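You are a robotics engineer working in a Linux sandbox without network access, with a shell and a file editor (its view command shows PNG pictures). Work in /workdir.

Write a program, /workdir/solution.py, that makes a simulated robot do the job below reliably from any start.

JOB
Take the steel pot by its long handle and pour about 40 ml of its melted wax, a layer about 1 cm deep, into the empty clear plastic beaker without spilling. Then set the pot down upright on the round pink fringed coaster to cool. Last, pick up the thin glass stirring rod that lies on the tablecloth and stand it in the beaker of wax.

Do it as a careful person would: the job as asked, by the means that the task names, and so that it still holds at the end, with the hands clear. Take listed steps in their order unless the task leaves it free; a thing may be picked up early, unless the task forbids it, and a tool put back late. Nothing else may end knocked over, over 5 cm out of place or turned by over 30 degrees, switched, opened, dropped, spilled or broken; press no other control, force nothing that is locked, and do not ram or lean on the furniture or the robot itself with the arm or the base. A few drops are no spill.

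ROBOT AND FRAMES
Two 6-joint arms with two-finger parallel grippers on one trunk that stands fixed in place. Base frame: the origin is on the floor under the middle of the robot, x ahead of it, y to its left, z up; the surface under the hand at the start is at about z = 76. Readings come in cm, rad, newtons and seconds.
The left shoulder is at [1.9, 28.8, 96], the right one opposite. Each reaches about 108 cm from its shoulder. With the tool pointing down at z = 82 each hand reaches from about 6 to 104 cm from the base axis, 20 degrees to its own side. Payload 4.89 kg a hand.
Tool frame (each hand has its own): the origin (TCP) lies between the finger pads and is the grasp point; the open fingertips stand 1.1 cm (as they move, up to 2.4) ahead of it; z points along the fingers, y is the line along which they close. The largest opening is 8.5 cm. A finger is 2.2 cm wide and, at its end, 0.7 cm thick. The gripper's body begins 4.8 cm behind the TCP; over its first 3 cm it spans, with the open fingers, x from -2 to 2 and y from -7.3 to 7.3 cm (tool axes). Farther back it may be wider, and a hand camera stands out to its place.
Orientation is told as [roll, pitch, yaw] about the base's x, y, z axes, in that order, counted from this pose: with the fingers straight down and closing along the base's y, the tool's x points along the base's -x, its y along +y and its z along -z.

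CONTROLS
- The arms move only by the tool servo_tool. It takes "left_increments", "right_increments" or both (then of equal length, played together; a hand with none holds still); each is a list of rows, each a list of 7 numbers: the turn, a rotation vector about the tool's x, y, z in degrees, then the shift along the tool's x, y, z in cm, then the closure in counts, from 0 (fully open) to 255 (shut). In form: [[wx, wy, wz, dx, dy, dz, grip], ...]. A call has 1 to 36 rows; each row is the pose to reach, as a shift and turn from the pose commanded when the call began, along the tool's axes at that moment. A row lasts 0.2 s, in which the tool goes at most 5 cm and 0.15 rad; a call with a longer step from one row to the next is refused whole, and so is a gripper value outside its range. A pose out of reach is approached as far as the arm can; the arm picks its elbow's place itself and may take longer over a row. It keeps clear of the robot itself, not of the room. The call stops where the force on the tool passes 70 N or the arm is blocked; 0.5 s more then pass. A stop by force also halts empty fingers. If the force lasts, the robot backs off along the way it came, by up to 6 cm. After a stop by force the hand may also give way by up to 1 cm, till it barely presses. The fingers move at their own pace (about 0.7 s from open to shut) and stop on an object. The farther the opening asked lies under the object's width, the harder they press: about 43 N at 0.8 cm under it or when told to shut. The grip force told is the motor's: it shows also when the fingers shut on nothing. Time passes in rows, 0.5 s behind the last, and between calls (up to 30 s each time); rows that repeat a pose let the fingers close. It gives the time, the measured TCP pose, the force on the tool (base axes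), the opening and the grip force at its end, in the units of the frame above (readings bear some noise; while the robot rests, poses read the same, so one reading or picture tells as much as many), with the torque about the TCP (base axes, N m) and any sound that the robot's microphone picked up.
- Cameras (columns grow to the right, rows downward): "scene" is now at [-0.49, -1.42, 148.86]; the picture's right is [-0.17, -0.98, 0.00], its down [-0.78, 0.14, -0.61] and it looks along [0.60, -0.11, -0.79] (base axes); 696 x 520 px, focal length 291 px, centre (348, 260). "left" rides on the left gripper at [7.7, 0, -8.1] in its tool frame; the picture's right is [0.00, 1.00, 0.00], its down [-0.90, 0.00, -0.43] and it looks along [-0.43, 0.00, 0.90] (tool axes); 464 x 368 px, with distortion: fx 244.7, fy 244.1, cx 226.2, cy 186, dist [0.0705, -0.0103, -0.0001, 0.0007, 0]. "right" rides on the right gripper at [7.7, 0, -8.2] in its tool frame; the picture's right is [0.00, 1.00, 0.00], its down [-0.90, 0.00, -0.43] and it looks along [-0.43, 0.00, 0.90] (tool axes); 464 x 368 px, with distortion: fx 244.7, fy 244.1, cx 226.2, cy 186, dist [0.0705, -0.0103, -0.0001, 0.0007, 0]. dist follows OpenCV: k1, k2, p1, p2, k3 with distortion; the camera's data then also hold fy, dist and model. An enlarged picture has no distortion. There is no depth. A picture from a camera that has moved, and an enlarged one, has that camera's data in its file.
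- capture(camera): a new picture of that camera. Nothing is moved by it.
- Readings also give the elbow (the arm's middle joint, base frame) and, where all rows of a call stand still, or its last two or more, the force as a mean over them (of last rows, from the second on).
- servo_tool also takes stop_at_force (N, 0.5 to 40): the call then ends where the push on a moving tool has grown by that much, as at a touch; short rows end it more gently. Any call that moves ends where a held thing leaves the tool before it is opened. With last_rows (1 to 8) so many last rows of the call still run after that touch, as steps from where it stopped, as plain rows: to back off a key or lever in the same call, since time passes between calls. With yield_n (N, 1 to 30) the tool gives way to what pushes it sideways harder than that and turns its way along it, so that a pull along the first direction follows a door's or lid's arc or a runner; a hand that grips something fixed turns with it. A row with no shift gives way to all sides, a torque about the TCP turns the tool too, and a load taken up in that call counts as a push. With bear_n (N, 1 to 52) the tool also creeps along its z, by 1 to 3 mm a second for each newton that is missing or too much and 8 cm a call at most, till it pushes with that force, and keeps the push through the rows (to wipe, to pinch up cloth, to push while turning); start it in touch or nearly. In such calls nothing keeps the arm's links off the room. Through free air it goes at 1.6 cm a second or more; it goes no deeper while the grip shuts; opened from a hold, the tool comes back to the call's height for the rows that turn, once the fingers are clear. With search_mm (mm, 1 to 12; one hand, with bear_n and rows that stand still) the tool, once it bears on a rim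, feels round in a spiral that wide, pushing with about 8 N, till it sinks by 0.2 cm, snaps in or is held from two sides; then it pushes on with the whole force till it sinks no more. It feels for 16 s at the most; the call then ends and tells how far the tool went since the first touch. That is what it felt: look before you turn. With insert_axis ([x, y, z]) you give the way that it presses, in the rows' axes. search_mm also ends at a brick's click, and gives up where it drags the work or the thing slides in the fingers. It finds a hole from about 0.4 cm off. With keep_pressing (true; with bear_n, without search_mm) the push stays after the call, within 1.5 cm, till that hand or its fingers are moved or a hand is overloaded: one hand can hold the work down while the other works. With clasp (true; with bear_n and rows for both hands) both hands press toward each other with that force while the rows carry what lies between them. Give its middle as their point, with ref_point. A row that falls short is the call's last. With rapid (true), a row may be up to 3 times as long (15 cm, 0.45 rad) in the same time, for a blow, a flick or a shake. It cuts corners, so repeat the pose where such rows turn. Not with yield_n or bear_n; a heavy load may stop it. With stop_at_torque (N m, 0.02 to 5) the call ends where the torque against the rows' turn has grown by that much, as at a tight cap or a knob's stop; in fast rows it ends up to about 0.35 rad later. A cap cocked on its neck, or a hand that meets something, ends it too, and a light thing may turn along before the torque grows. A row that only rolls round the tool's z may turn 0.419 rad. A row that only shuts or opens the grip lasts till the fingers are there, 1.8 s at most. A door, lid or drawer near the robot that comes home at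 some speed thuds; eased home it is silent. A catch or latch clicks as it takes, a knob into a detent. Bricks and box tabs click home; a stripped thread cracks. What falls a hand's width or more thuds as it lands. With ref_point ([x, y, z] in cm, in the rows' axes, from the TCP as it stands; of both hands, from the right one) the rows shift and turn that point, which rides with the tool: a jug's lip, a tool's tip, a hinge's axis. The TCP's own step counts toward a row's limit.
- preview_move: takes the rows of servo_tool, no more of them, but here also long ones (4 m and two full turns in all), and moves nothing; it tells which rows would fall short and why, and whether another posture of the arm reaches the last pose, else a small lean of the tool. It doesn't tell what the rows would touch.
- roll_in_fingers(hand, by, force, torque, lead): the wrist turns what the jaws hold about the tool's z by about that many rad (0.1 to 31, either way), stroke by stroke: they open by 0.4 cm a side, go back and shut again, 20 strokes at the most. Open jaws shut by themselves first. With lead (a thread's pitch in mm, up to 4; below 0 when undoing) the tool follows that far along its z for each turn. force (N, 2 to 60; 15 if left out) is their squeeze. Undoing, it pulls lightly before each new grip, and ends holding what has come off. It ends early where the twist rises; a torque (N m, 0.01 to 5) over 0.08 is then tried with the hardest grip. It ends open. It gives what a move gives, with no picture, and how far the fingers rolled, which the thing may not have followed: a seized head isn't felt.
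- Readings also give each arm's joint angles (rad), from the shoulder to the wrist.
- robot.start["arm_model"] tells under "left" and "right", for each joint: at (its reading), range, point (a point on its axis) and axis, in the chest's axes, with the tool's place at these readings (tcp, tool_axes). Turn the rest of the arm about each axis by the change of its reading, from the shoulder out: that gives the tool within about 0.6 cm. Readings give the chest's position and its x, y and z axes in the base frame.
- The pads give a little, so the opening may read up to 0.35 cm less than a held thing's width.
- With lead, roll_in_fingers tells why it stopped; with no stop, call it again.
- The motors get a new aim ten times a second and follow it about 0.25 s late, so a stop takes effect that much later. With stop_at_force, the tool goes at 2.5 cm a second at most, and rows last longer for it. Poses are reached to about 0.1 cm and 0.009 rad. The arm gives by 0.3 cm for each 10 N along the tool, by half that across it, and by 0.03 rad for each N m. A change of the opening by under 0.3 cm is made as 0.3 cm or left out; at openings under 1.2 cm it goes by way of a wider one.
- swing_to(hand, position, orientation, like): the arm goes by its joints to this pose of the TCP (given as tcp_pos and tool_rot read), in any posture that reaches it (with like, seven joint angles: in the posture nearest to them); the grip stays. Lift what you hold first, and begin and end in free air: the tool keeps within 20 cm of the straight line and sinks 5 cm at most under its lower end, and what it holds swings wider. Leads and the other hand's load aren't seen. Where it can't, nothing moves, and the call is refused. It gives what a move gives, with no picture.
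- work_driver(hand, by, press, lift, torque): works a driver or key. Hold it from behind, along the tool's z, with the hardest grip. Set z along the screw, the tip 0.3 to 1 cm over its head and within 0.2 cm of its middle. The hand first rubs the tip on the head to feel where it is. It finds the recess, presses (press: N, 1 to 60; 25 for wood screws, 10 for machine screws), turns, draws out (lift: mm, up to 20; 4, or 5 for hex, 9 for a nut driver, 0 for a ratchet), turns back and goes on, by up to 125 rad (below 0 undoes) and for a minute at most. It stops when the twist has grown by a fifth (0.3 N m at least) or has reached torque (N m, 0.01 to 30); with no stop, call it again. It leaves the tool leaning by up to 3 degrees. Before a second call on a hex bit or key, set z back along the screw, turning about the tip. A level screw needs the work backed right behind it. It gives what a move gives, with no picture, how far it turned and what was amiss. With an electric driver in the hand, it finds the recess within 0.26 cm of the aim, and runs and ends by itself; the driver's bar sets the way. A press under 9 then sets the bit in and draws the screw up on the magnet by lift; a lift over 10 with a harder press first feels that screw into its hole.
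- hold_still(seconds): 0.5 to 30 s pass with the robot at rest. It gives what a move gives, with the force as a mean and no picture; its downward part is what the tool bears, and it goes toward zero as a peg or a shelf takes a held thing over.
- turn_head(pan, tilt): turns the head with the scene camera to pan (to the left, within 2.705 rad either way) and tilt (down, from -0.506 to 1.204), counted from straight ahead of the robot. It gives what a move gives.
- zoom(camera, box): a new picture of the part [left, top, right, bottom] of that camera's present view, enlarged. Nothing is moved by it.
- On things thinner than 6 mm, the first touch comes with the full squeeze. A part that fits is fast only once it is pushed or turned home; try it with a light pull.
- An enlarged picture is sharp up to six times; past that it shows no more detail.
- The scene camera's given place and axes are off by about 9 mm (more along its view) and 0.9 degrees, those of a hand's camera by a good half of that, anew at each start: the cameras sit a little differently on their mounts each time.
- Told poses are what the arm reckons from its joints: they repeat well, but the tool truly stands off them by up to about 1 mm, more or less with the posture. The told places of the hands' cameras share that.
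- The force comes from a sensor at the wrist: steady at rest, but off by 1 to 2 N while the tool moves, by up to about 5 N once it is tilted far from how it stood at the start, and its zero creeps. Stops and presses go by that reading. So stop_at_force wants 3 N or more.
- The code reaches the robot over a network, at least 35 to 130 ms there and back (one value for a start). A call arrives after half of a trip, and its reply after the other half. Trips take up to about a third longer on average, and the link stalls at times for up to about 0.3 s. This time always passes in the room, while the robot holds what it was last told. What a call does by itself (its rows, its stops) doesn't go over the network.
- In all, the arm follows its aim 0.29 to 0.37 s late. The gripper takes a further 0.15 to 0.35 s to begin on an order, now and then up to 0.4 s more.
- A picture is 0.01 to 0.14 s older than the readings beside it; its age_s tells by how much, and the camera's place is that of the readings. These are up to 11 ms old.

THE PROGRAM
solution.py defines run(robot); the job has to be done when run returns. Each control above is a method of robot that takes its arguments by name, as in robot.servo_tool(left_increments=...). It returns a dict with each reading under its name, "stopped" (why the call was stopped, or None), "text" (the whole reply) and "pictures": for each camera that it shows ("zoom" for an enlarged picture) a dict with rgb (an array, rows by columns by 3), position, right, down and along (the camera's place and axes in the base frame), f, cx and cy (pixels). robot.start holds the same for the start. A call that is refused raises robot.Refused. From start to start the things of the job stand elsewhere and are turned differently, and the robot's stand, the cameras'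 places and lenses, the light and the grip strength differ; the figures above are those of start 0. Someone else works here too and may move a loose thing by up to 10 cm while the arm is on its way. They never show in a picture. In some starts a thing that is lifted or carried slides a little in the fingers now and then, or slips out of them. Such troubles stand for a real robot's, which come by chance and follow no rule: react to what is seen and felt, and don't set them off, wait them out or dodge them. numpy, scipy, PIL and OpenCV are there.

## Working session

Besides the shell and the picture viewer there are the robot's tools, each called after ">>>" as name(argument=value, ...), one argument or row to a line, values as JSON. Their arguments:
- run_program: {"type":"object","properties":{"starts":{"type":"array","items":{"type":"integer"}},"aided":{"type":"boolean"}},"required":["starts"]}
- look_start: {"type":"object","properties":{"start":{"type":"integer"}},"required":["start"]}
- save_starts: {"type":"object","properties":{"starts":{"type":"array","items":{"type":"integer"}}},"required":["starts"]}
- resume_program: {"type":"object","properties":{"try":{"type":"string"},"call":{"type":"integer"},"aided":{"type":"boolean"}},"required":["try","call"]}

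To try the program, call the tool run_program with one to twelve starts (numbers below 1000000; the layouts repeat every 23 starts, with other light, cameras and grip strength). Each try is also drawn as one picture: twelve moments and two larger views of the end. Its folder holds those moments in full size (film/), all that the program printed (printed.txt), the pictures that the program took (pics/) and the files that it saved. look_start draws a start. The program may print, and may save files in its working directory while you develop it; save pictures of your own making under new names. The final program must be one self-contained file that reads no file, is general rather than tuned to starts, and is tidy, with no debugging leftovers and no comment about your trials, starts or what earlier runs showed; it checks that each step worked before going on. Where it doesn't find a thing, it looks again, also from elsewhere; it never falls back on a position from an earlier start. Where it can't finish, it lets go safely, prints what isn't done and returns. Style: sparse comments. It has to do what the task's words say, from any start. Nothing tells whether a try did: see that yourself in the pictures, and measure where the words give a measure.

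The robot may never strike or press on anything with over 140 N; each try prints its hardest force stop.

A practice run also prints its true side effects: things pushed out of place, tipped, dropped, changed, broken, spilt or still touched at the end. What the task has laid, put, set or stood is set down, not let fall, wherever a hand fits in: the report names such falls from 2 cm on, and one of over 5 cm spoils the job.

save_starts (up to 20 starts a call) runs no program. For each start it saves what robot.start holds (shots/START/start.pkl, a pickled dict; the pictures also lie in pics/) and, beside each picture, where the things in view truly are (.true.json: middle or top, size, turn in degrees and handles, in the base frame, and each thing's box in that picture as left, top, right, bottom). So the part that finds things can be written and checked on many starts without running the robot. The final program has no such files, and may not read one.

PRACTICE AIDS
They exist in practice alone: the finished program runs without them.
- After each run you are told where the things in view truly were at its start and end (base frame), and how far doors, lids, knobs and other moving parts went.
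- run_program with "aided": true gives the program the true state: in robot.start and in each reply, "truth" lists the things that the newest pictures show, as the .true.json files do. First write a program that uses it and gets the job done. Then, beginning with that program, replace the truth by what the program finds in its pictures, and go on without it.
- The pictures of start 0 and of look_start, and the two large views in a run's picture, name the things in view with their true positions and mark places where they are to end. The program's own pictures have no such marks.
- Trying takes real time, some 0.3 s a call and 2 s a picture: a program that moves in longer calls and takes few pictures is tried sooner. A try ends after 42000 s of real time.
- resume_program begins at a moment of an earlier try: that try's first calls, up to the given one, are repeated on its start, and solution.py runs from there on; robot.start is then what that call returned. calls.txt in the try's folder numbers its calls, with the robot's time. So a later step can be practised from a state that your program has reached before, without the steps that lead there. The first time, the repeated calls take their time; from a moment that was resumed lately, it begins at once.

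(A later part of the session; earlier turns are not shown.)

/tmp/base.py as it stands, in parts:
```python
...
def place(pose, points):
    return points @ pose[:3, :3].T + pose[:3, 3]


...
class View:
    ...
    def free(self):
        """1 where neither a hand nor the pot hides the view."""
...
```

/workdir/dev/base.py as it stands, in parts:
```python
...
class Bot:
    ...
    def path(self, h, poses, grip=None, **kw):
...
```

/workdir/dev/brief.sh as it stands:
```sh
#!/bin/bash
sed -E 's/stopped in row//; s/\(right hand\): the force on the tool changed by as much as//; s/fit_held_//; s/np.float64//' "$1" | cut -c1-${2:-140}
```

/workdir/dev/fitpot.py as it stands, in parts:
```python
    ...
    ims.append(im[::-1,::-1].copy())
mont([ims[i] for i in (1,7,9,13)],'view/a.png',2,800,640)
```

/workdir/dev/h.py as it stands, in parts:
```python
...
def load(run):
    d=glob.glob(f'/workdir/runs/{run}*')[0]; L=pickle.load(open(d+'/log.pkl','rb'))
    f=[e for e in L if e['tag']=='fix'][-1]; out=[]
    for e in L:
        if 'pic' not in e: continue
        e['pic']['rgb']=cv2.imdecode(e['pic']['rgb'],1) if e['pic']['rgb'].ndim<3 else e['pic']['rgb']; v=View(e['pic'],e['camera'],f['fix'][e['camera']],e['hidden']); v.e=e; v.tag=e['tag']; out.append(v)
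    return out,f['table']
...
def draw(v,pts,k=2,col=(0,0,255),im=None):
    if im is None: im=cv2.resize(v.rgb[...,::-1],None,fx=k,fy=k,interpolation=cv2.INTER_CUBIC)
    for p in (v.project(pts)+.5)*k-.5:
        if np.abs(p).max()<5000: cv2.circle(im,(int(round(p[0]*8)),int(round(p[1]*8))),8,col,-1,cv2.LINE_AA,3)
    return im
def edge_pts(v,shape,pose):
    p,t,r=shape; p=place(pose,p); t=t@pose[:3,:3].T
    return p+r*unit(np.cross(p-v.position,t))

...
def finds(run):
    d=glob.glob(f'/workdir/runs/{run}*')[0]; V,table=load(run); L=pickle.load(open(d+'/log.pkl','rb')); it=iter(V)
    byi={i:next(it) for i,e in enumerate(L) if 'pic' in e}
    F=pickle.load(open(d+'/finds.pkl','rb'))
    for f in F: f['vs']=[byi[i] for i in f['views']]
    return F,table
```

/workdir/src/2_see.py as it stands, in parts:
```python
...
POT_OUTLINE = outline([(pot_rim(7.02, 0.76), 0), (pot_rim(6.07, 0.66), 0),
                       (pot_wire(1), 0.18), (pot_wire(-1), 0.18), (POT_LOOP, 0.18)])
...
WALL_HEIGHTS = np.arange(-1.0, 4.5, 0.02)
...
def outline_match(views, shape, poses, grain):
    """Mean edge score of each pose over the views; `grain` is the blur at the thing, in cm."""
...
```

```bash
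cd /workdir && ls -la /tmp/gains.pkl && cat > /tmp/g1.py <<'EOF'
import sys; sys.path.insert(0,'/workdir/dev')
from h import *
G=pickle.load(open('/tmp/gains.pkl','rb'))
def wd(gain, thr):
    near, far, heights = gain[:15], gain[15:], WALL_HEIGHTS
    clear = np.median(far[:, heights > 3.5])
    full = np.median(far[:, (heights > -0.8) & (heights < -0.2)]) - clear
    if full < 0.035: return 0.0, full
    t=min(full/2,thr)
    floor = heights[np.cumsum(near - clear - t, 1)[:, heights < 1].argmin(1)]
    top = heights[np.cumsum(far - clear - t, 1).argmax(1)]
    return float(np.clip(np.median(top) - np.median(floor), 0, None)), full
for k,v in G.items():
    print(k,len(v))
    rows=[(t,d,wd(g,1)[1],wd(g,1)[0],wd(g,0.06)[0],wd(g,0.04)[0],wd(g,0.03)[0]) for t,d,g in v]
    rows=np.array(rows); rows=rows[(rows[:,2]>0.02)|(rows[:,1]>0)]
    print(rows.T[:, -16:])
EOF
python3 /tmp/g1.py
```

```text
-rw-r--r-- 1 agent agent 12205121 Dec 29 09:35 /tmp/gains.pkl
017_start10 16
[[113.3  115.4  118.   120.5  122.8  124.9  130.  ]
 [  0.     0.3    0.66   0.98   1.04   1.16   1.28]
 [  0.18   0.25   0.21   0.24   0.24   0.24   0.24]
 [  0.     0.3    0.66   0.98   1.04   1.16   1.28]
 [  0.     0.44   0.72   1.08   1.16   1.24   1.38]
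 [  0.     0.48   0.78   1.12   1.2    1.3    1.42]
 [  0.     0.5    0.86   1.14   1.24   1.36   1.46]]
017_start11 16
[[114.2  116.4  118.6  120.7  123.   125.2  130.3 ]
 [  0.     0.16   0.6    0.9    0.92   1.34   1.36]
 [  0.06   0.22   0.26   0.26   0.27   0.24   0.25]
 [  0.     0.16   0.6    0.9    0.92   1.34   1.36]
 [  0.     0.26   0.72   1.06   1.08   1.5    1.46]
 [  0.     0.3    0.74   1.1    1.12   1.56   1.52]
 [  0.     0.32   0.78   1.14   1.18   1.58   1.52]]
017_start4 15
[[114.7  117.1  119.4  121.7  124.1  129.2 ]
 [  0.     0.34   0.68   1.08   1.24   1.3 ]
 [  0.16   0.27   0.26   0.27   0.27   0.27]
 [  0.     0.34   0.68   1.08   1.24   1.3 ]
 [  0.     0.46   0.76   1.2    1.32   1.54]
 [  0.     0.48   0.8    1.3    1.38   1.6 ]
 [  0.     0.52   0.84   1.3    1.4    1.62]]
017_start7 16
[[113.7  115.7  117.6  119.7  121.9  123.9  128.7 ]
 [  0.     0.26   0.42   0.74   1.     1.14   1.22]
 [  0.17   0.24   0.27   0.29   0.29   0.29   0.31]
 [  0.     0.26   0.42   0.74   1.     1.14   1.22]
 [  0.     0.36   0.54   0.9    1.22   1.3    1.4 ]
 [  0.     0.42   0.6    0.92   1.28   1.38   1.46]
 [  0.     0.44   0.66   0.98   1.3    1.4    1.48]]
017_start8 16
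[[113.3  115.4  117.6  119.8  122.   124.2  129.2 ]
 [  0.     0.38   0.6    0.86   0.96   1.18   1.38]
 [  0.17   0.23   0.25   0.23   0.24   0.25   0.24]
 [  0.     0.38   0.6    0.86   0.96   1.18   1.38]
 [  0.     0.46   0.7    1.04   1.2    1.28   1.48]
 [  0.     0.48   0.72   1.06   1.24   1.32   1.52]
 [  0.     0.5    0.8    1.12   1.3    1.34   1.54]]
017_start9 20
[[119.7  121.9  124.1  126.4  128.6  130.8  133.   135.2  140.3 ]
 [  0.     0.2    0.56   0.86   1.08   1.04   1.08   1.22   1.22]
 [  0.16   0.25   0.28   0.27   0.26   0.27   0.27   0.26   0.27]
 [  0.     0.2    0.56   0.86   1.08   1.04   1.08   1.22   1.22]
 [  0.     0.34   0.7    1.     1.26   1.2    1.24   1.36   1.38]
 [  0.     0.4    0.76   1.06   1.3    1.26   1.32   1.4    1.4 ]
 [  0.     0.4    0.78   1.06   1.32   1.28   1.34   1.42   1.44]]
024_start11 15
[[133.9  136.2  138.5  140.7  143.   148.2 ]
 [  0.     0.34   0.62   0.9    1.08   1.24]
 [  0.19   0.25   0.27   0.25   0.25   0.26]
 [  0.     0.34   0.62   0.9    1.08   1.24]
 [  0.     0.46   0.76   1.04   1.18   1.36]
 [  0.     0.5    0.8    1.08   1.24   1.38]
 [  0.     0.52   0.82   1.12   1.26   1.42]]
024_start12 17
[[135.9  138.   140.1  142.2  144.3  149.2 ]
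 [  0.08   0.3    0.62   0.82   1.12   1.14]
 [  0.2    0.23   0.26   0.25   0.25   0.26]
 [  0.08   0.3    0.62   0.82   1.12   1.14]
 [  0.12   0.38   0.76   0.92   1.24   1.24]
 [  0.16   0.42   0.8    0.96   1.28   1.28]
 [  0.22   0.46   0.8    0.98   1.34   1.3 ]]
024_start16 16
[[138.7  141.   143.3  145.8  148.6  154.3 ]
 [  0.     0.52   0.86   0.96   1.36   1.46]
 [  0.2    0.24   0.24   0.25   0.25   0.25]
 [  0.     0.52   0.86   0.96   1.36   1.46]
 [  0.04   0.6    0.94   1.08   1.54   1.54]
 [  0.06   0.64   0.96   1.12   1.56   1.56]
 [  0.1    0.7    1.     1.16   1.58   1.6 ]]
024_start17 29
[[135.8  137.8  139.9  144.7  166.   168.3  170.6  173.2  175.3  177.3  179.3  181.3  183.9  186.5  188.6  193.4 ]
 [  0.42   0.66   1.02   0.9    0.94   0.96   0.94   1.     0.98   1.     0.96   0.94   0.92   1.     1.1    1.2 ]
 [  0.25   0.25   0.24   0.27   0.24   0.24   0.24   0.21   0.22   0.22   0.24   0.25   0.26   0.27   0.26   0.26]
 [  0.42   0.66   1.02   0.9    0.94   0.96   0.94   1.     0.98   1.     0.96   0.94   0.92   1.     1.1    1.2 ]
 [  0.5    0.8    1.14   1.     1.08   1.08   1.08   1.1    1.1    1.08   1.1    1.18   1.16   1.22   1.28   1.34]
 [  0.54   0.84   1.2    1.06   1.12   1.12   1.12   1.14   1.16   1.14   1.14   1.28   1.2    1.26   1.32   1.38]
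 [  0.56   0.84   1.22   1.06   1.16   1.14   1.14   1.14   1.18   1.14   1.16   1.36   1.26   1.3    1.34   1.42]]
024_start19 16
[[128.6  130.7  132.7  134.8  137.   139.2  144.6 ]
 [  0.     0.14   0.5    0.74   0.98   1.08   1.26]
 [  0.06   0.22   0.27   0.28   0.25   0.26   0.25]
 [  0.     0.14   0.5    0.74   0.98   1.08   1.26]
 [  0.     0.3    0.62   0.86   1.1    1.2    1.38]
 [  0.     0.36   0.7    0.92   1.14   1.24   1.42]
 [  0.     0.38   0.7    0.92   1.18   1.26   1.42]]
024_start3 17
[[165.   167.1  169.1  171.2  173.3  178.3 ]
 [  0.     0.26   0.56   0.88   1.02   1.04]
 [  0.16   0.25   0.28   0.27   0.25   0.27]
 [  0.     0.26   0.56   0.88   1.02   1.04]
 [  0.     0.36   0.66   1.02   1.1    1.16]
 [  0.     0.42   0.7    1.06   1.14   1.2 ]
 [  0.     0.44   0.72   1.08   1.22   1.24]]
024_start5 52
[[285.9  288.1  294.   315.7  318.1  320.4  322.8  329.   350.8  353.3  355.8  358.3  360.4  362.6  364.8  370.2 ]
 [  0.52   0.54   0.6    0.6    0.6    0.6    0.66   0.66   0.62   0.62   0.64   0.6    0.66   0.7    0.74   0.  ]
 [  0.12   0.11   0.1    0.09   0.1    0.1    0.07   0.07   0.07   0.07   0.07   0.07   0.07   0.07   0.11   0.16]
 [  0.52   0.54   0.6    0.6    0.6    0.6    0.66   0.66   0.62   0.62   0.64   0.6    0.66   0.7    0.74   0.  ]
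 [  0.52   0.54   0.6    0.6    0.6    0.6    0.66   0.66   0.62   0.62   0.64   0.6    0.66   0.7    0.74   0.82]
 [  0.62   0.66   0.62   0.64   0.64   0.62   0.66   0.66   0.62   0.62   0.64   0.6    0.66   0.7    0.78   0.88]
 [  0.66   0.7    0.66   0.66   0.66   0.66   0.68   0.68   0.62   0.64   0.64   0.64   0.7    0.74   0.84   0.92]]
024_start6 16
[[135.5  137.8  140.2  142.6  145.2  147.6  152.7 ]
 [  0.     0.16   0.54   0.84   0.96   1.12   1.26]
 [  0.11   0.22   0.26   0.25   0.25   0.26   0.26]
 [  0.     0.16   0.54   0.84   0.96   1.12   1.26]
 [  0.     0.24   0.68   0.98   1.08   1.22   1.36]
 [  0.     0.3    0.72   1.02   1.1    1.28   1.4 ]
 [  0.     0.38   0.76   1.06   1.14   1.32   1.44]]
```

```bash
cd /workdir && dev/brief.sh runs/024_start5/dev.txt 150 | head -120
```

```text
[0] get_ready
[32] cal ({'left': [-0.12, 0.21, 0.45, 0.05, 0.0, 0.56], 'right': [-0.13, -0.21, -0.34, 0.01, 0.18, -0.19], 'scene': [0.19, -0.11, 0.55, 0.33, -0.98, 
[51] edge [37.5, -27.0, 75.92] 0.0 0.9900000095367432
[51]  find pot 0.811 err [0.1, 0.1, -0.1] -0.2 
[51]  find beaker 0.543 err [1.6, -0.1, -1.1] 0.0 
[51]  find coaster 0.098 err [-0.0, 0.2, -0.1] 0.0 
[51]   fit rod 0.60 [0.1, 0.1, -0.1] 0.3
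[51]  find rod 0.604 err [0.1, 0.1, -0.1] 0.3 5.4s
[51] pour_wax
[51] take_pot
[67]  find pot 0.815 err [0.0, 0.1, 0.0] -0.1 
[76]  find pot 0.801 err [-0.0, 0.0, 0.0] -0.2 
[81]  find pot 0.816 err [-0.0, 0.1, 0.1] 0.1 
[87]   grip 255 w 0.44 gf 19.7 tcp [76.25, 19.92, 88.97] F [4.6, -3.1, 0.9]
[89]   pot 0.82 err [0.0, 0.0, 0.1] tilt 1.0/1 slide [0.3, -0.5, -0.2] [-0.01, 0.0, -0.02] w 0.44
[91] bring_pot_to_beaker
[100]   pot 0.81 err [0.0, 0.0, 0.0] tilt 0.0/0 slide [0.3, -0.4, -0.4] [0.08, 0.06, -0.06] w 0.44
[100]  find beaker 0.623 err [-0.0, 0.0, 0.0] 0.0 
[105]  find beaker 0.621 err [0.1, -0.1, -0.0] 0.0 
[105] bring_pot_to_beaker -> True
[105] pour
[111]   pot 0.82 err [-0.0, 0.1, 0.1] tilt 23.9/24 slide [0.3, -0.5, -0.3] [-0.01, 0.06, 0.07] w 0.44
[111]   depth 0.00 at 24.0 match 0.63 
[113]   pot 0.81 err [-0.0, 0.0, 0.1] tilt 26.2/26 slide [0.0, -0.4, -0.3] [-0.0, 0.03, 0.08] w 0.44
[113]   depth 0.00 at 26.0 match 0.64 
[115]   pot 0.81 err [-0.1, 0.1, 0.1] tilt 27.9/28 slide [0.2, -0.6, -0.5] [-0.06, 0.07, 0.08] w 0.44
[115]   depth 0.00 at 27.8 match 0.64 
[117]   pot 0.82 err [-0.0, 0.1, 0.0] tilt 30.6/30 slide [0.0, -0.6, -0.1] [-0.02, 0.04, 0.06] w 0.44
[117]   depth 0.00 at 30.4 match 0.63 
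[119]   pot 0.82 err [0.0, 0.1, 0.0] tilt 32.2/32 slide [0.1, -0.4, -0.2] [-0.01, 0.05, 0.05] w 0.44
[119]   depth 0.00 at 32.0 match 0.63 
[122]   pot 0.81 err [0.0, 0.0, -0.0] tilt 34.1/34 slide [0.1, -0.9, 0.7] [0.06, 0.09, 0.07] w 0.44
[122]   depth 0.00 at 34.0 match 0.64 
[124]   pot 0.73 err [0.1, 0.1, -0.1] tilt 34.8/34 slide [0.7, -1.2, 10.3] [0.42, 0.04, -0.05] w 0.44
[124]   depth 0.00 at 34.8 match 0.62 
[128]   pot 0.69 err [0.0, 0.0, 0.1] tilt 36.0/34 slide [2.4, 0.1, 14.9] [0.43, -0.36, -0.02] w 0.44
[128]   depth 0.00 at 36.0 match 0.66 
[131]   pot 0.56 err [0.0, 0.0, 0.0] tilt 40.0/38 slide [2.2, -0.2, 17.8] [0.51, -0.53, -0.02] w 0.44
[131]   depth 0.00 at 40.0 match 0.65 
[133]   pot 0.48 err [-0.0, -0.0, 0.1] tilt 41.7/40 slide [2.3, -0.1, 18.9] [0.6, -0.76, 0.01] w 0.44
[133]   depth 0.00 at 41.9 match 0.66 
[135]   pot 0.44 err [0.2, -0.1, 0.0] tilt 45.3/42 slide [0.9, 0.1, 16.5] [0.64, -0.3, -0.04] w 0.44
[135]   depth 0.00 at 45.3 match 0.65 
[138]   pot 0.48 err [0.1, -0.0, -0.1] tilt 44.5/42 slide [2.4, -0.0, 16.8] [0.57, -0.33, -0.06] w 0.44
[138]   depth 0.00 at 46.0 match 0.65 
[140]   pot 0.40 err [-0.4, 0.1, 0.1] tilt 48.5/44 slide [-0.0, -0.3, 21.4] [0.32, -1.04, 0.08] w 0.44
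[140]   depth 0.00 at 48.5 match 0.63 
[143]   pot 0.30 err [-0.1, 0.1, 0.1] tilt 49.1/46 slide [1.2, -0.1, 17.7] [0.41, -0.48, 0.07] w 0.44
[143]   depth 0.00 at 50.1 match 0.64 
[148]   depth 0.00 at 38.2 match 0.64 
[152] pour_wax -> False
[152] pour_wax
[152] bring_pot_to_beaker
[159]   pot 0.68 err [0.2, -0.0, 0.0] tilt 1.9/5 slide [1.7, 0.6, 18.0] [0.65, -0.48, -0.07] w 0.44
[159]  find beaker 0.634 err [0.2, -0.1, -0.1] 0.0 
[164]  find beaker 0.608 err [0.1, -0.1, -0.0] 0.0 
[164] bring_pot_to_beaker -> True
[164] pour
[169]   pot 0.65 err [-0.1, -0.3, 0.2] tilt 23.0/21 slide [2.5, 0.4, 20.6] [0.76, -1.22, -0.04] w 0.44
[169]   depth 0.02 at 23.0 match 0.64 
[172]   pot 0.55 err [0.0, -0.0, 0.0] tilt 32.6/30 slide [2.1, 0.1, 17.9] [0.54, -0.54, -0.03] w 0.44
[172]   depth 0.02 at 31.9 match 0.65 
[174]   pot 0.44 err [-0.1, -0.1, 0.2] tilt 40.8/38 slide [1.7, 0.5, 19.0] [0.58, -0.79, 0.06] w 0.44
[174]   depth 0.04 at 40.0 match 0.65 
[177]   pot 0.36 err [-0.6, 0.4, 0.2] tilt 48.8/45 slide [0.7, -0.4, 22.2] [0.06, -1.13, 0.16] w 0.44
[177]   depth 0.04 at 47.0 match 0.66 
[182]   depth 0.10 at 35.2 match 0.64 
[186] pour_wax -> False
[186] pour_wax
[186] bring_pot_to_beaker
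[193]   pot 0.69 err [0.1, -0.1, -0.1] tilt 1.0/2 slide [1.7, 0.7, 17.6] [0.63, -0.49, -0.11] w 0.44
[193]  find beaker 0.616 err [0.2, -0.1, -0.0] 0.0 
[197]  find beaker 0.593 err [0.2, -0.1, -0.0] 0.0 
[197] bring_pot_to_beaker -> True
[197] pour
[203]   pot 0.68 err [-0.1, -0.3, 0.2] tilt 22.6/21 slide [2.9, 0.3, 20.7] [0.77, -1.17, -0.07] w 0.44
[203]   depth 0.12 at 22.6 match 0.59 
[206]   pot 0.56 err [0.1, -0.1, 0.0] tilt 33.2/31 slide [1.9, 0.1, 18.1] [0.59, -0.56, -0.02] w 0.44
[206]   depth 0.10 at 32.0 match 0.57 
[208]   pot 0.43 err [-0.1, -0.2, 0.4] tilt 40.9/39 slide [1.9, 0.5, 21.4] [0.73, -1.24, 0.11] w 0.44
[208]   depth 0.10 at 40.0 match 0.57 
[210]   pot 0.36 err [-0.6, 0.3, 0.1] tilt 49.1/46 slide [0.7, -0.6, 22.1] [0.06, -1.14, 0.1] w 0.44
[210]   depth 0.12 at 49.1 match 0.59 
[213]   pot 0.32 err [-0.4, 0.4, -0.0] tilt 48.4/45 slide [0.8, -0.8, 19.3] [0.0, -0.61, 0.02] w 0.44
[213]   depth 0.20 at 48.3 match 0.59 
[218]   depth 0.22 at 36.7 match 0.55 
[222] pour_wax -> False
[222] pour_wax
[222] bring_pot_to_beaker
[229]   pot 0.70 err [0.0, -0.1, -0.0] tilt 1.8/3 slide [2.6, 0.7, 17.4] [0.59, -0.59, -0.08] w 0.44
[229]  find beaker 0.625 err [0.2, -0.1, -0.0] 0.0 
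[234]  find beaker 0.587 err [0.2, -0.1, -0.0] 0.0 
[234] bring_pot_to_beaker -> True
[234] pour
[239]   pot 0.70 err [-0.1, 0.1, 0.0] tilt 23.2/22 slide [3.5, 0.3, 18.0] [0.48, -0.6, -0.01] w 0.44
[239]   depth 0.18 at 24.0 match 0.57 
[242]   pot 0.66 err [0.1, 0.0, 0.0] tilt 32.6/30 slide [2.1, -0.1, 17.0] [0.49, -0.4, -0.05] w 0.44
[242]   depth 0.24 at 31.9 match 0.57 
[244]   pot 0.51 err [0.0, 0.0, 0.1] tilt 41.0/38 slide [1.6, 0.2, 18.5] [0.59, -0.66, 0.01] w 0.44
[244]   depth 0.22 at 40.0 match 0.55 
[247]   pot 0.42 err [0.1, -0.3, 0.3] tilt 48.8/45 slide [0.4, 0.5, 20.8] [0.93, -1.13, 0.04] w 0.44
[247]   depth 0.20 at 46.8 match 0.54 
[249]   pot 0.39 err [0.2, -0.3, 0.4] tilt 50.3/47 slide [0.5, 1.0, 21.5] [1.09, -1.32, 0.09] w 0.44
[249]   depth 0.38 at 48.4 match 0.55 
[251]   pot 0.45 err [0.1, -0.3, 0.4] tilt 51.1/48 slide [1.1, 0.6, 22.2] [1.05, -1.49, 0.06] w 0.44
[251]   depth 0.00 at 51.1 match 0.55 
[257]   depth 0.00 at 38.6 match 0.54 
[262] pour_wax -> False
[262] pour_wax
[262] bring_pot_to_beaker
[268]   pot 0.72 err [0.0, -0.1, -0.1] tilt 1.3/3 slide [2.7, 0.7, 17.4] [0.62, -0.55, -0.15] w 0.44
[268]  find beaker 0.588 err [0.2, -0.1, -0.0] 0.0 
[273]  find beaker 0.578 err [0.2, -0.2, -0.1] 0.0 
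[273] bring_pot_to_beaker -> True
[273] pour
[279]   pot 0.66 err [0.1, -0.3, 0.1] tilt 24.2/22 slide [2.4, 0.4, 20.5] [0.9, -1.16, -0.06] w 0.44
[279]   depth 0.00 at 24.1 match 0.60 
[281]   pot 0.65 err [0.1, 0.0, -0.0] tilt 32.7/30 slide [2.2, 0.2, 17.1] [0.48, -0.4, -0.06] w 0.44
[281]   depth 0.00 at 32.1 match 0.61 
[283]   pot 0.51 err [0.1, -0.0, -0.1] tilt 40.6/38 slide [2.1, -0.2, 16.5] [0.56, -0.34, -0.06] w 0.44
```

```bash
cd /workdir && cat > /tmp/g2.py <<'EOF'
import sys; sys.path.insert(0,'/workdir/dev')
from h import *
G=pickle.load(open('/tmp/gains.pkl','rb'))
def wax_edge(columns, heights):
    """Where the gain in yellow sets in along the columns: at half of what it is just past that place."""
    profile = np.median(columns, 0)
    first = np.cumsum(profile - 0.03).argmin()
    half = np.median(profile[first:first + 25]) / 2
    return np.median(heights[np.cumsum(columns[:, :first + 25] - half, 1).argmin(1)])
def wd(gain):
    far, heights = gain[15:], WALL_HEIGHTS
    gain = gain - np.median(far[:, heights > 3.5])
    if np.median(gain[15:, (heights > -0.8) & (heights < -0.2)]) < 0.04: return 0.0
    return max(0, wax_edge(gain[15:, ::-1], heights[::-1]) - wax_edge(gain[:15, heights<1.2], heights))
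for k,v in G.items():
    print(k,len(v))
    rows=np.array([(t,d,wd(g)) for t,d,g in v]); rows=rows[(rows[:,2]>0.0)|(rows[:,1]>0)]
    print(rows.T[1:])
EOF
python3 /tmp/g2.py
```

```text
017_start10 16
[[0.3  0.66 0.98 1.04 1.16 1.28]
 [0.38 0.68 1.02 1.12 1.2  1.34]]
017_start11 16
[[0.16 0.6  0.9  0.92 1.34 1.36]
 [0.2  0.66 0.98 1.02 1.42 1.42]]
017_start4 15
[[0.34 0.68 1.08 1.24 1.3 ]
 [0.38 0.72 1.14 1.28 1.36]]
017_start7 16
[[0.26 0.42 0.74 1.   1.14 1.22]
 [0.3  0.52 0.84 1.2  1.28 1.36]]
017_start8 16
[[0.38 0.6  0.86 0.96 1.18 1.38]
 [0.42 0.64 0.92 1.04 1.22 1.44]]
017_start9 20
[[0.2  0.56 0.86 1.08 1.04 1.08 1.22 1.22]
 [0.28 0.64 0.94 1.2  1.14 1.18 1.3  1.3 ]]
024_start11 15
[[0.34 0.62 0.9  1.08 1.24]
 [0.4  0.68 1.02 1.14 1.3 ]]
024_start12 17
[[0.08 0.3  0.62 0.82 1.12 1.14]
 [0.1  0.32 0.7  0.88 1.18 1.2 ]]
024_start16 16
[[0.52 0.86 0.96 1.36 1.46]
 [0.56 0.9  1.04 1.5  1.52]]
024_start17 29
[[0.18 0.42 0.66 1.02 0.9  0.94 0.96 0.94 1.   0.98 1.   0.96 0.94 0.92 1.   1.1  1.2 ]
 [0.2  0.46 0.7  1.14 0.96 1.04 1.04 1.04 1.06 1.06 1.08 1.06 1.1  1.12 1.2  1.24 1.3 ]]
024_start19 16
[[0.14 0.5  0.74 0.98 1.08 1.26]
 [0.18 0.58 0.8  1.04 1.14 1.3 ]]
024_start3 17
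[[0.26 0.56 0.88 1.02 1.04]
 [0.3  0.58 0.96 1.06 1.1 ]]
024_start5 52
[[0.02 0.02 0.04 0.04 0.1  0.12 0.1  0.1  0.12 0.2  0.22 0.18 0.24 0.22 0.2  0.38 0.   0.   0.   0.   0.   0.52 0.54 0.6  0.6  0.6  0.6  0.66 0.66 0.62 0.62 0.64 0.6
  0.66 0.7  0.74 0.  ]
 [0.06 0.06 0.04 0.08 0.12 0.14 0.12 0.1  0.14 0.22 0.24 0.22 0.26 0.28 0.28 0.44 0.58 0.68 0.66 0.66 0.68 0.66 0.66 0.64 0.66 0.66 0.66 0.68 0.68 0.6  0.6  0.62 0.62
  0.68 0.7  0.8  0.9 ]]
024_start6 16
[[0.16 0.54 0.84 0.96 1.12 1.26]
 [0.18 0.6  0.94 1.02 1.18 1.3 ]]
```

```bash
cd /workdir && for s in 16 12 3; do echo == $s; dev/brief.sh runs/024_start$s/dev.txt 130 | awk '/\] pour$/{f=1} f{print} /pour_wax -> True/{exit}' | grep -v 'depth 0.00' | tail -22; done
```

```text
== 16
[106] pour
[112]   pot 0.81 err [-0.0, -0.1, 0.2] tilt 24.0/24 slide [0.5, -0.4, -0.0] [-0.04, -0.04, 0.14] w 0.44
[114]   pot 0.79 err [-0.1, -0.1, 0.1] tilt 26.1/26 slide [0.4, -0.3, -0.3] [-0.01, 0.01, 0.09] w 0.44
[117]   pot 0.79 err [-0.2, -0.1, 0.2] tilt 27.5/27 slide [0.6, -0.4, -0.1] [-0.09, -0.06, 0.17] w 0.44
[119]   pot 0.82 err [-0.1, -0.0, 0.2] tilt 30.3/30 slide [0.3, -0.5, 0.0] [-0.1, -0.08, 0.14] w 0.44
[121]   pot 0.79 err [-0.1, -0.2, 0.1] tilt 32.0/32 slide [0.4, -0.5, 0.0] [-0.04, -0.08, 0.11] w 0.44
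[124]   pot 0.78 err [-0.1, -0.1, 0.1] tilt 33.7/33 slide [0.4, -0.5, 0.0] [-0.03, -0.06, 0.11] w 0.44
[126]   pot 0.77 err [-0.1, -0.0, 0.1] tilt 35.8/36 slide [0.6, -0.7, -0.1] [0.01, -0.0, 0.09] w 0.44
[128]   pot 0.72 err [-0.2, -0.1, 0.2] tilt 36.9/37 slide [0.9, -1.0, 11.2] [0.2, -0.43, 0.1] w 0.44
[133]   pot 0.75 err [-0.0, -0.1, 0.1] tilt 40.0/39 slide [0.5, -0.8, 13.8] [0.39, -0.38, 0.08] w 0.44
[135]   pot 0.65 err [-0.1, -0.2, 0.2] tilt 41.7/40 slide [0.2, -0.2, 20.3] [0.65, -0.57, 0.09] w 0.44
[139]   pot 0.52 err [-0.1, -0.1, 0.3] tilt 43.5/43 slide [0.7, 0.1, 21.2] [0.66, -0.74, 0.21] w 0.44
[141]   pot 0.50 err [-0.1, -0.2, 0.2] tilt 46.2/45 slide [0.4, -0.4, 20.6] [0.7, -0.68, 0.07] w 0.44
[141]   depth 0.52 at 46.4 match 0.43 
[143]   pot 0.50 err [-0.1, -0.0, 0.2] tilt 46.3/46 slide [0.9, -0.1, 20.7] [0.63, -0.64, 0.19] w 0.44
[143]   depth 0.86 at 47.0 match 0.40 
[146]   pot 0.47 err [-0.2, -0.2, 0.4] tilt 48.0/47 slide [0.9, -0.7, 23.4] [0.75, -1.16, 0.1] w 0.44
[146]   depth 0.96 at 48.0 match 0.44 
[149]   pot 0.40 err [-0.2, -0.1, 0.1] tilt 50.2/49 slide [0.5, -0.5, 20.0] [0.57, -0.45, 0.1] w 0.44
[149]   depth 1.36 at 50.2 match 0.41 
[154]   depth 1.46 at 37.6 match 0.42 
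[159] pour_wax -> True
== 12
[114]   pot 0.80 err [-0.1, -0.0, 0.2] tilt 26.0/26 slide [0.1, -0.6, -3.8] [-0.02, -0.01, 0.15] w 0.45
[116]   pot 0.79 err [-0.1, -0.0, 0.1] tilt 28.1/28 slide [-0.2, -0.5, -3.0] [-0.01, -0.11, 0.2] w 0.45
[118]   pot 0.76 err [-0.0, -0.1, 0.2] tilt 30.1/30 slide [-0.1, -0.5, -1.8] [-0.01, -0.4, 0.17] w 0.45
[120]   pot 0.78 err [-0.1, -0.0, 0.2] tilt 32.1/32 slide [-0.1, -0.3, -2.7] [-0.09, -0.26, 0.23] w 0.45
[122]   pot 0.76 err [-0.1, 0.0, 0.2] tilt 34.3/34 slide [-0.1, -0.7, -3.6] [-0.06, -0.03, 0.15] w 0.45
[124]   pot 0.73 err [-0.0, -0.1, 0.1] tilt 36.4/36 slide [-0.3, -0.1, -2.5] [0.06, -0.2, 0.16] w 0.45
[127]   pot 0.64 err [0.5, -0.5, 0.3] tilt 38.4/38 slide [-0.2, 0.1, -4.9] [0.74, -0.29, 0.16] w 0.45
[129]   pot 0.74 err [-0.0, 0.0, 0.1] tilt 40.4/40 slide [-0.7, -0.5, -3.9] [-0.01, 0.07, 0.07] w 0.45
[131]   pot 0.60 err [0.5, -0.5, 0.4] tilt 41.3/41 slide [0.1, 0.2, -4.4] [0.6, -0.43, 0.12] w 0.45
[134]   pot 0.73 err [-0.1, 0.0, 0.1] tilt 44.3/44 slide [-0.3, -0.6, -3.5] [-0.05, -0.03, 0.13] w 0.45
[136]   pot 0.71 err [-0.4, 0.1, 0.3] tilt 46.1/46 slide [-0.3, -0.4, -4.8] [-0.32, 0.07, 0.21] w 0.45
[136]   depth 0.08 at 46.0 match 0.56 
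[138]   pot 0.72 err [-0.1, -0.1, 0.2] tilt 47.7/47 slide [-0.6, -0.4, -2.7] [0.06, -0.24, 0.11] w 0.45
[138]   depth 0.30 at 47.5 match 0.55 
[140]   pot 0.72 err [-0.1, -0.0, 0.2] tilt 49.0/48 slide [-0.4, -0.3, -2.9] [-0.01, -0.11, 0.14] w 0.45
[140]   depth 0.62 at 48.8 match 0.52 
[142]   pot 0.72 err [-0.2, 0.1, 0.1] tilt 50.2/50 slide [0.1, -0.6, -2.9] [-0.09, -0.1, 0.15] w 0.45
[142]   depth 0.82 at 50.6 match 0.49 
[144]   pot 0.73 err [-0.1, 0.0, 0.1] tilt 52.0/52 slide [-0.2, -0.5, -3.3] [-0.03, -0.03, 0.12] w 0.45
[144]   depth 1.12 at 52.1 match 0.51 
[149]   depth 1.14 at 40.0 match 0.53 
[154] pour_wax -> True
== 3
[142]   pot 0.81 err [0.1, -0.0, 0.1] tilt 24.3/24 slide [0.6, -0.5, 1.3] [0.11, -0.54, 0.14] w 0.4
[144]   pot 0.79 err [-0.0, -0.1, 0.1] tilt 26.9/26 slide [-0.1, -0.1, 1.3] [0.02, -0.65, 0.19] w 0.4
[146]   pot 0.78 err [0.0, 0.1, 0.1] tilt 28.1/28 slide [0.5, -0.6, 1.1] [0.11, -0.51, 0.11] w 0.4
[148]   pot 0.79 err [0.1, -0.0, 0.1] tilt 30.6/30 slide [0.2, -0.8, 0.4] [0.11, -0.38, 0.02] w 0.4
[150]   pot 0.80 err [0.1, 0.1, 0.1] tilt 32.6/32 slide [0.2, -0.7, 0.8] [0.07, -0.45, 0.07] w 0.4
[152]   pot 0.78 err [0.0, 0.0, 0.1] tilt 34.6/34 slide [0.4, -1.0, 0.4] [0.04, -0.42, 0.05] w 0.4
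[154]   pot 0.77 err [0.0, -0.0, 0.1] tilt 36.9/36 slide [-0.2, -0.2, 1.7] [0.08, -0.66, 0.14] w 0.4
[157]   pot 0.75 err [-0.1, 0.1, 0.1] tilt 38.7/38 slide [0.1, -0.6, 1.1] [0.03, -0.53, 0.12] w 0.4
[159]   pot 0.75 err [-0.0, 0.1, 0.1] tilt 40.8/40 slide [-0.1, -0.6, 0.8] [0.05, -0.45, 0.09] w 0.4
[161]   pot 0.74 err [0.0, 0.1, 0.1] tilt 42.4/42 slide [0.2, -1.4, 1.0] [0.03, -0.52, 0.05] w 0.4
[163]   pot 0.75 err [0.0, 0.0, 0.1] tilt 44.9/44 slide [-0.1, -0.5, 1.3] [0.07, -0.56, 0.11] w 0.4
[165]   pot 0.72 err [0.0, 0.0, 0.0] tilt 47.0/46 slide [-0.3, -0.6, 0.8] [0.07, -0.46, 0.09] w 0.4
[167]   pot 0.65 err [0.0, -0.1, 0.0] tilt 49.8/49 slide [-0.7, -0.2, 1.0] [0.11, -0.45, 0.09] w 0.4
[167]   depth 0.26 at 48.4 match 0.58 
[169]   pot 0.65 err [0.1, -0.0, 0.1] tilt 50.0/50 slide [0.0, -0.6, 0.5] [0.14, -0.43, 0.08] w 0.4
[169]   depth 0.56 at 49.3 match 0.55 
[171]   pot 0.62 err [0.1, -0.0, 0.1] tilt 52.7/51 slide [-0.8, -0.2, 0.8] [0.12, -0.42, 0.09] w 0.4
[171]   depth 0.88 at 51.1 match 0.55 
[173]   pot 0.63 err [-0.1, 0.1, 0.1] tilt 52.6/52 slide [0.2, -0.6, 1.5] [-0.02, -0.58, 0.08] w 0.4
[173]   depth 1.02 at 52.1 match 0.57 
[178]   depth 1.04 at 40.4 match 0.57 
[183] pour_wax -> True
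```

```bash
cd /workdir && for d in runs/017_* runs/024_* runs/013_* runs/012_*; do [ -f $d/dev.txt ] || continue; python3 - $d <<'EOF'
import sys,re
d=sys.argv[1]; t=open(d+'/dev.txt').read()
gf=re.findall(r'grip 255 w ([\d.]+) gf ([\d.]+)',t)[:1]
m=re.findall(r'fit_held_pot ([\d.]+) err .*? tilt ([\d.]+)/(\d+) slide \[([-\d.]+), ([-\d.]+), ([-\d.]+)\]',t)
print(d[5:],gf,' '.join(f"{x[2]}:{float(x[5]):.0f}" for x in m[:22]))
EOF
done; grep -n "gf\|grasp_force" runs/024_start5/dev.txt | head; sed -n 1,60p runs/024_start5/calls.txt | cut -c1-200 | tail -20
```

```text
017_start10 [('0.44', '35.0')] 1:-0 1:-0 25:-0 26:-0 28:-0 31:0 32:-0 35:1 37:-0 39:-0 41:0 42:0 45:-2 45:0 47:0 48:0 48:1 10:0 10:0
017_start11 [('0.43', '38.8')] 1:-0 0:-1 24:0 26:-0 28:-0 30:-0 32:0 34:0 36:0 38:0 40:1 42:-0 44:0 46:1 47:0 48:-0 49:1 9:0 10:-0
017_start12 [('0.45', '40.0')] 1:-0 0:-0 1:-0 0:-1 0:-1 0:-1 0:-0 1:1 3:3
017_start4 [('0.43', '39.0')] 1:0 0:-0 24:0 26:0 28:0 30:0 32:-0 34:-0 36:0 38:0 40:-0 42:-0 44:-1 45:0 47:0 47:-0 10:-0 10:-0
017_start6 [('0.44', '19.2')] 1:-1 0:-6
017_start7 [('0.43', '39.1')] 1:-0 1:-2 0:-3 24:-2 26:-2 28:-1 29:-2 32:-2 34:-1 36:-0 38:0 40:-1 42:0 44:1 46:-2 47:0 49:1 49:-2 10:0 10:1
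017_start8 [('0.43', '24.6')] 1:-0 1:-1 24:-0 26:-0 28:0 30:-0 32:-0 34:-0 36:-0 38:-0 40:0 42:0 44:0 45:0 47:-0 48:1 49:-1 10:0 9:0
017_start9 [('0.43', '37.3')] 1:-0 0:-1 24:0 26:0 28:0 30:0 32:-0 34:0 36:-0 38:0 40:0 42:0 44:-1 46:-1 48:1 50:-0 51:1 52:-0 52:-0 52:-1 53:-0 9:0
024_start11 [('0.43', '39.0')] 1:-0 1:-0 24:0 26:-0 28:0 30:-0 32:0 34:-0 36:0 38:-0 40:0 42:0 44:0 45:0 47:1 48:1 10:-0 10:-0
024_start12 [('0.45', '39.8')] 1:0 0:-4 24:-4 26:-4 28:-3 30:-2 32:-3 34:-4 36:-2 38:-5 40:-4 41:-4 44:-4 46:-5 47:-3 48:-3 50:-3 52:-3 9:3 10:3
024_start16 [('0.44', '19.1')] 1:-0 1:-0 24:-0 26:-0 27:-0 30:0 32:0 33:0 36:-0 37:11 39:14 40:20 43:21 45:21 46:21 47:23 49:20 9:21 10:20
024_start17 [('0.43', '25.8')] 1:0 0:-0 24:0 26:0 28:0 30:-0 32:0 34:-0 36:1 38:1 40:-0 42:-0 44:-0 46:0 48:0 49:-0 51:2 52:0 0:0 24:0 32:0 40:-0
024_start19 [('0.44', '35.2')] 1:-1 1:2 24:2 26:3 28:1 30:2 32:2 34:2 36:0 38:2 41:2 42:1 44:-1 46:1 47:-1 49:0 49:-1 6:8 8:9 9:8
024_start3 [('0.44', '36.3')] 1:-0 0:1 0:1 24:1 26:1 28:1 30:0 32:1 34:0 36:2 38:1 40:1 42:1 44:1 46:1 49:1 50:0 51:1 52:2 7:3 9:3
024_start5 [('0.44', '19.7')] 1:-0 0:-0 24:-0 26:-0 28:-0 30:-0 32:-0 34:1 34:10 34:15 38:18 40:19 42:16 42:17 44:21 46:18 5:18 21:21 30:18 38:19 45:22 2:18
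024_start6 [('0.44', '19.2')] 8:-4 5:-4 24:-4 25:-4 27:-4 28:-3 31:-3 33:-3 35:-3 37:-3 39:-3 41:-4 43:-4 45:-4 45:-4 47:-4 48:-4 8:-0 7:-1
14:[87]   grip 255 w 0.44 gf 19.7 tcp [76.25, 19.92, 88.97] F [4.6, -3.1, 0.9]
41 91.0 s servo_tool
42 92.5 s servo_tool
43 97.7 s servo_tool
44 100.2 s servo_tool
45 100.3 s zoom
46 100.4 s zoom
47 100.9 s zoom
48 101.0 s zoom
49 103.6 s servo_tool
50 104.9 s servo_tool
51 105.0 s zoom
52 105.1 s zoom
53 107.2 s servo_tool
54 110.7 s servo_tool
55 110.8 s zoom
56 110.9 s zoom
57 111.3 s zoom
58 112.8 s servo_tool
59 112.9 s zoom
60 113.0 s zoom
```

```bash
cd /workdir && cat > /tmp/v1.py <<'EOF'
import sys; sys.path.insert(0,'/workdir/dev')
from h import *
ims=[]
for run,k in (('024_start16',-5),('024_start5',13),('024_start3',-5)):
    F,table=finds(run)
    f=[f for f in F if f['kind']=='fit_held_pot' and f['tag']=='pour'][k if k>0 else -2]
    print(run,f['score'],[outline_match([v],POT_OUTLINE,f['pose'],0.06) for v in f['vs']], f['true'])
    for v in f['vs']:
        im=draw(v,edge_pts(v,POT_OUTLINE,f['pose']),k=1)
        im=(im*(0.6+0.4*v.free()[...,None])).astype(np.uint8)
        ims.append(cv2.resize(im,(600,450)))
cv2.imwrite('view/a.png',np.vstack([np.hstack(ims[0::2]),np.hstack(ims[1::2])]))
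EOF
python3 /tmp/v1.py
```

```text
024_start16 0.47014278009299854 [array([0.13]), array([0.62])] {'name': 'melting pot', 'centre': [70.7, -6.5, 92.1], 'size': [12.4, 28.9, 6.5], 'yaw': -99.0, 'tilt': 47, 'foot_top_z': [85.3, 98.9], 'handles': [[62.6, -3.2, 93.9]]}
024_start5 0.30220685834090677 [array([-0.05]), array([0.57])] {'name': 'melting pot', 'centre': [76.0, -6.7, 92.0], 'size': [12.4, 28.9, 6.5], 'yaw': -106.0, 'tilt': 46, 'foot_top_z': [84.5, 99.5], 'handles': [[68.0, -3.0, 93.4]]}
024_start3 0.6191855499687126 [array([0.25]), array([0.63])] {'name': 'melting pot', 'centre': [70.7, -1.7, 92.3], 'size': [12.4, 28.9, 6.5], 'yaw': -99.0, 'tilt': 51, 'foot_top_z': [85.4, 99.2], 'handles': [[62.7, 1.8, 94.0]]}
```

View /workdir/view/a.png

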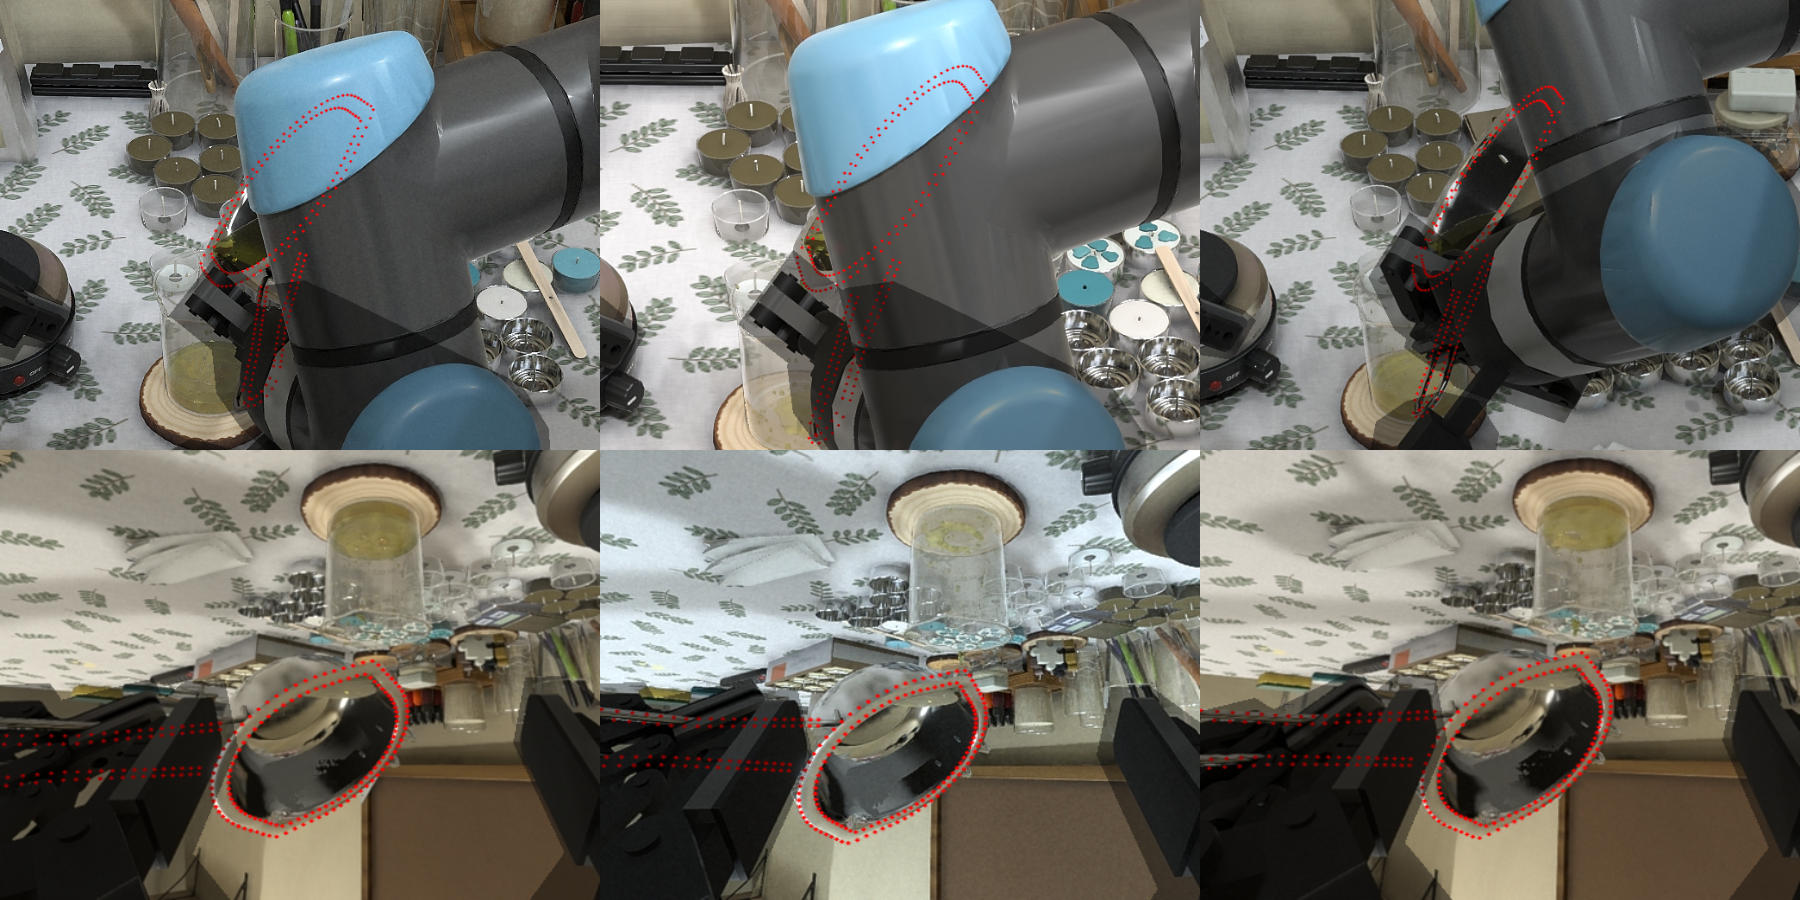

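```bash
cd /workdir && python3 - <<'EOF'
import pickle,numpy as np
np.set_printoptions(precision=2,suppress=True)
s=pickle.load(open('shots/0/start.pkl','rb'))
m=s['arm_model']['right']
for k in m: print(k,np.array(m[k]))
print(s['right_elbow'], s['chest position'])
print([k for k in s])
EOF
grep -n "joint" runs/024_start16/calls.txt | head -3; ls runs/024_start16 runs/024_start16/pics | head -20; cat runs/024_start16/pics/$(ls runs/024_start16/pics | grep json | head -1)
```

```text
at [0.01 0.1  0.   1.49 1.59 1.57 0.01]
range [[-2.97  2.97]
 [-1.66  1.95]
 [ 0.    0.  ]
 [ 0.03  2.86]
 [-1.15  4.76]
 [-2.97  2.97]
 [-3.05  3.05]]
point [[  6.   -42.     0.  ]
 [  5.85 -28.2    0.  ]
 [  5.85 -28.2    0.  ]
 [ 10.4  -41.25  42.27]
 [ 49.59 -40.81  41.41]
 [ 49.44 -28.11  41.41]
 [ 59.44 -28.01  31.4 ]]
axis [[ 0.    0.    1.  ]
 [-0.01  1.    0.  ]
 [ 0.    0.    0.  ]
 [-0.01  1.    0.  ]
 [ 0.01 -1.    0.  ]
 [-1.   -0.01  0.  ]
 [-0.   -0.   -1.  ]]
slides [False False False False False False False]
tcp [ 59.43 -28.03  17.2 ]
tool_axes [[-1. -0.  0.]
 [-0.  1. -0.]
 [-0. -0. -1.]]
[10.4, -41.3, 138.31] [0.02, -0.01, 95.98]
['stopped', 'text', 'time_s', 'left_tcp_pos', 'left_tool_rot', 'left_wrist_force', 'left_ft_torque', 'left_grip_width', 'left_grasp_force', 'left_joint angles', 'left_elbow', 'right_tcp_pos', 'right_tool_rot', 'right_wrist_force', 'right_ft_torque', 'right_grip_width', 'right_grasp_force', 'right_joint angles', 'right_elbow', 'chest position', 'chest axes', 'head pan, tilt', 'pictures', 'arm_model']
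runs/024_start16:
calls.txt
dev.txt
film
film.png
finds.pkl
log.pkl
pics
printed.txt
solution.py

runs/024_start16/pics:
000_left.json
000_left.png
000_right.json
000_right.png
000_scene.json
000_scene.png
005_scene.json
005_scene.png
{"position": [52.36, 30.21, 121.05], "right": [-0.0011, 1.0, -0.0016], "down": [0.9028, 0.0016, 0.43], "along": [0.43, -0.001, -0.9028], "f": 244.7, "cx": 226.2, "cy": 186.0, "fy": 244.1, "dist": [0.0705, -0.0103, -0.0001, 0.0007, 0], "model": "radial", "age_s": 0.107}
```

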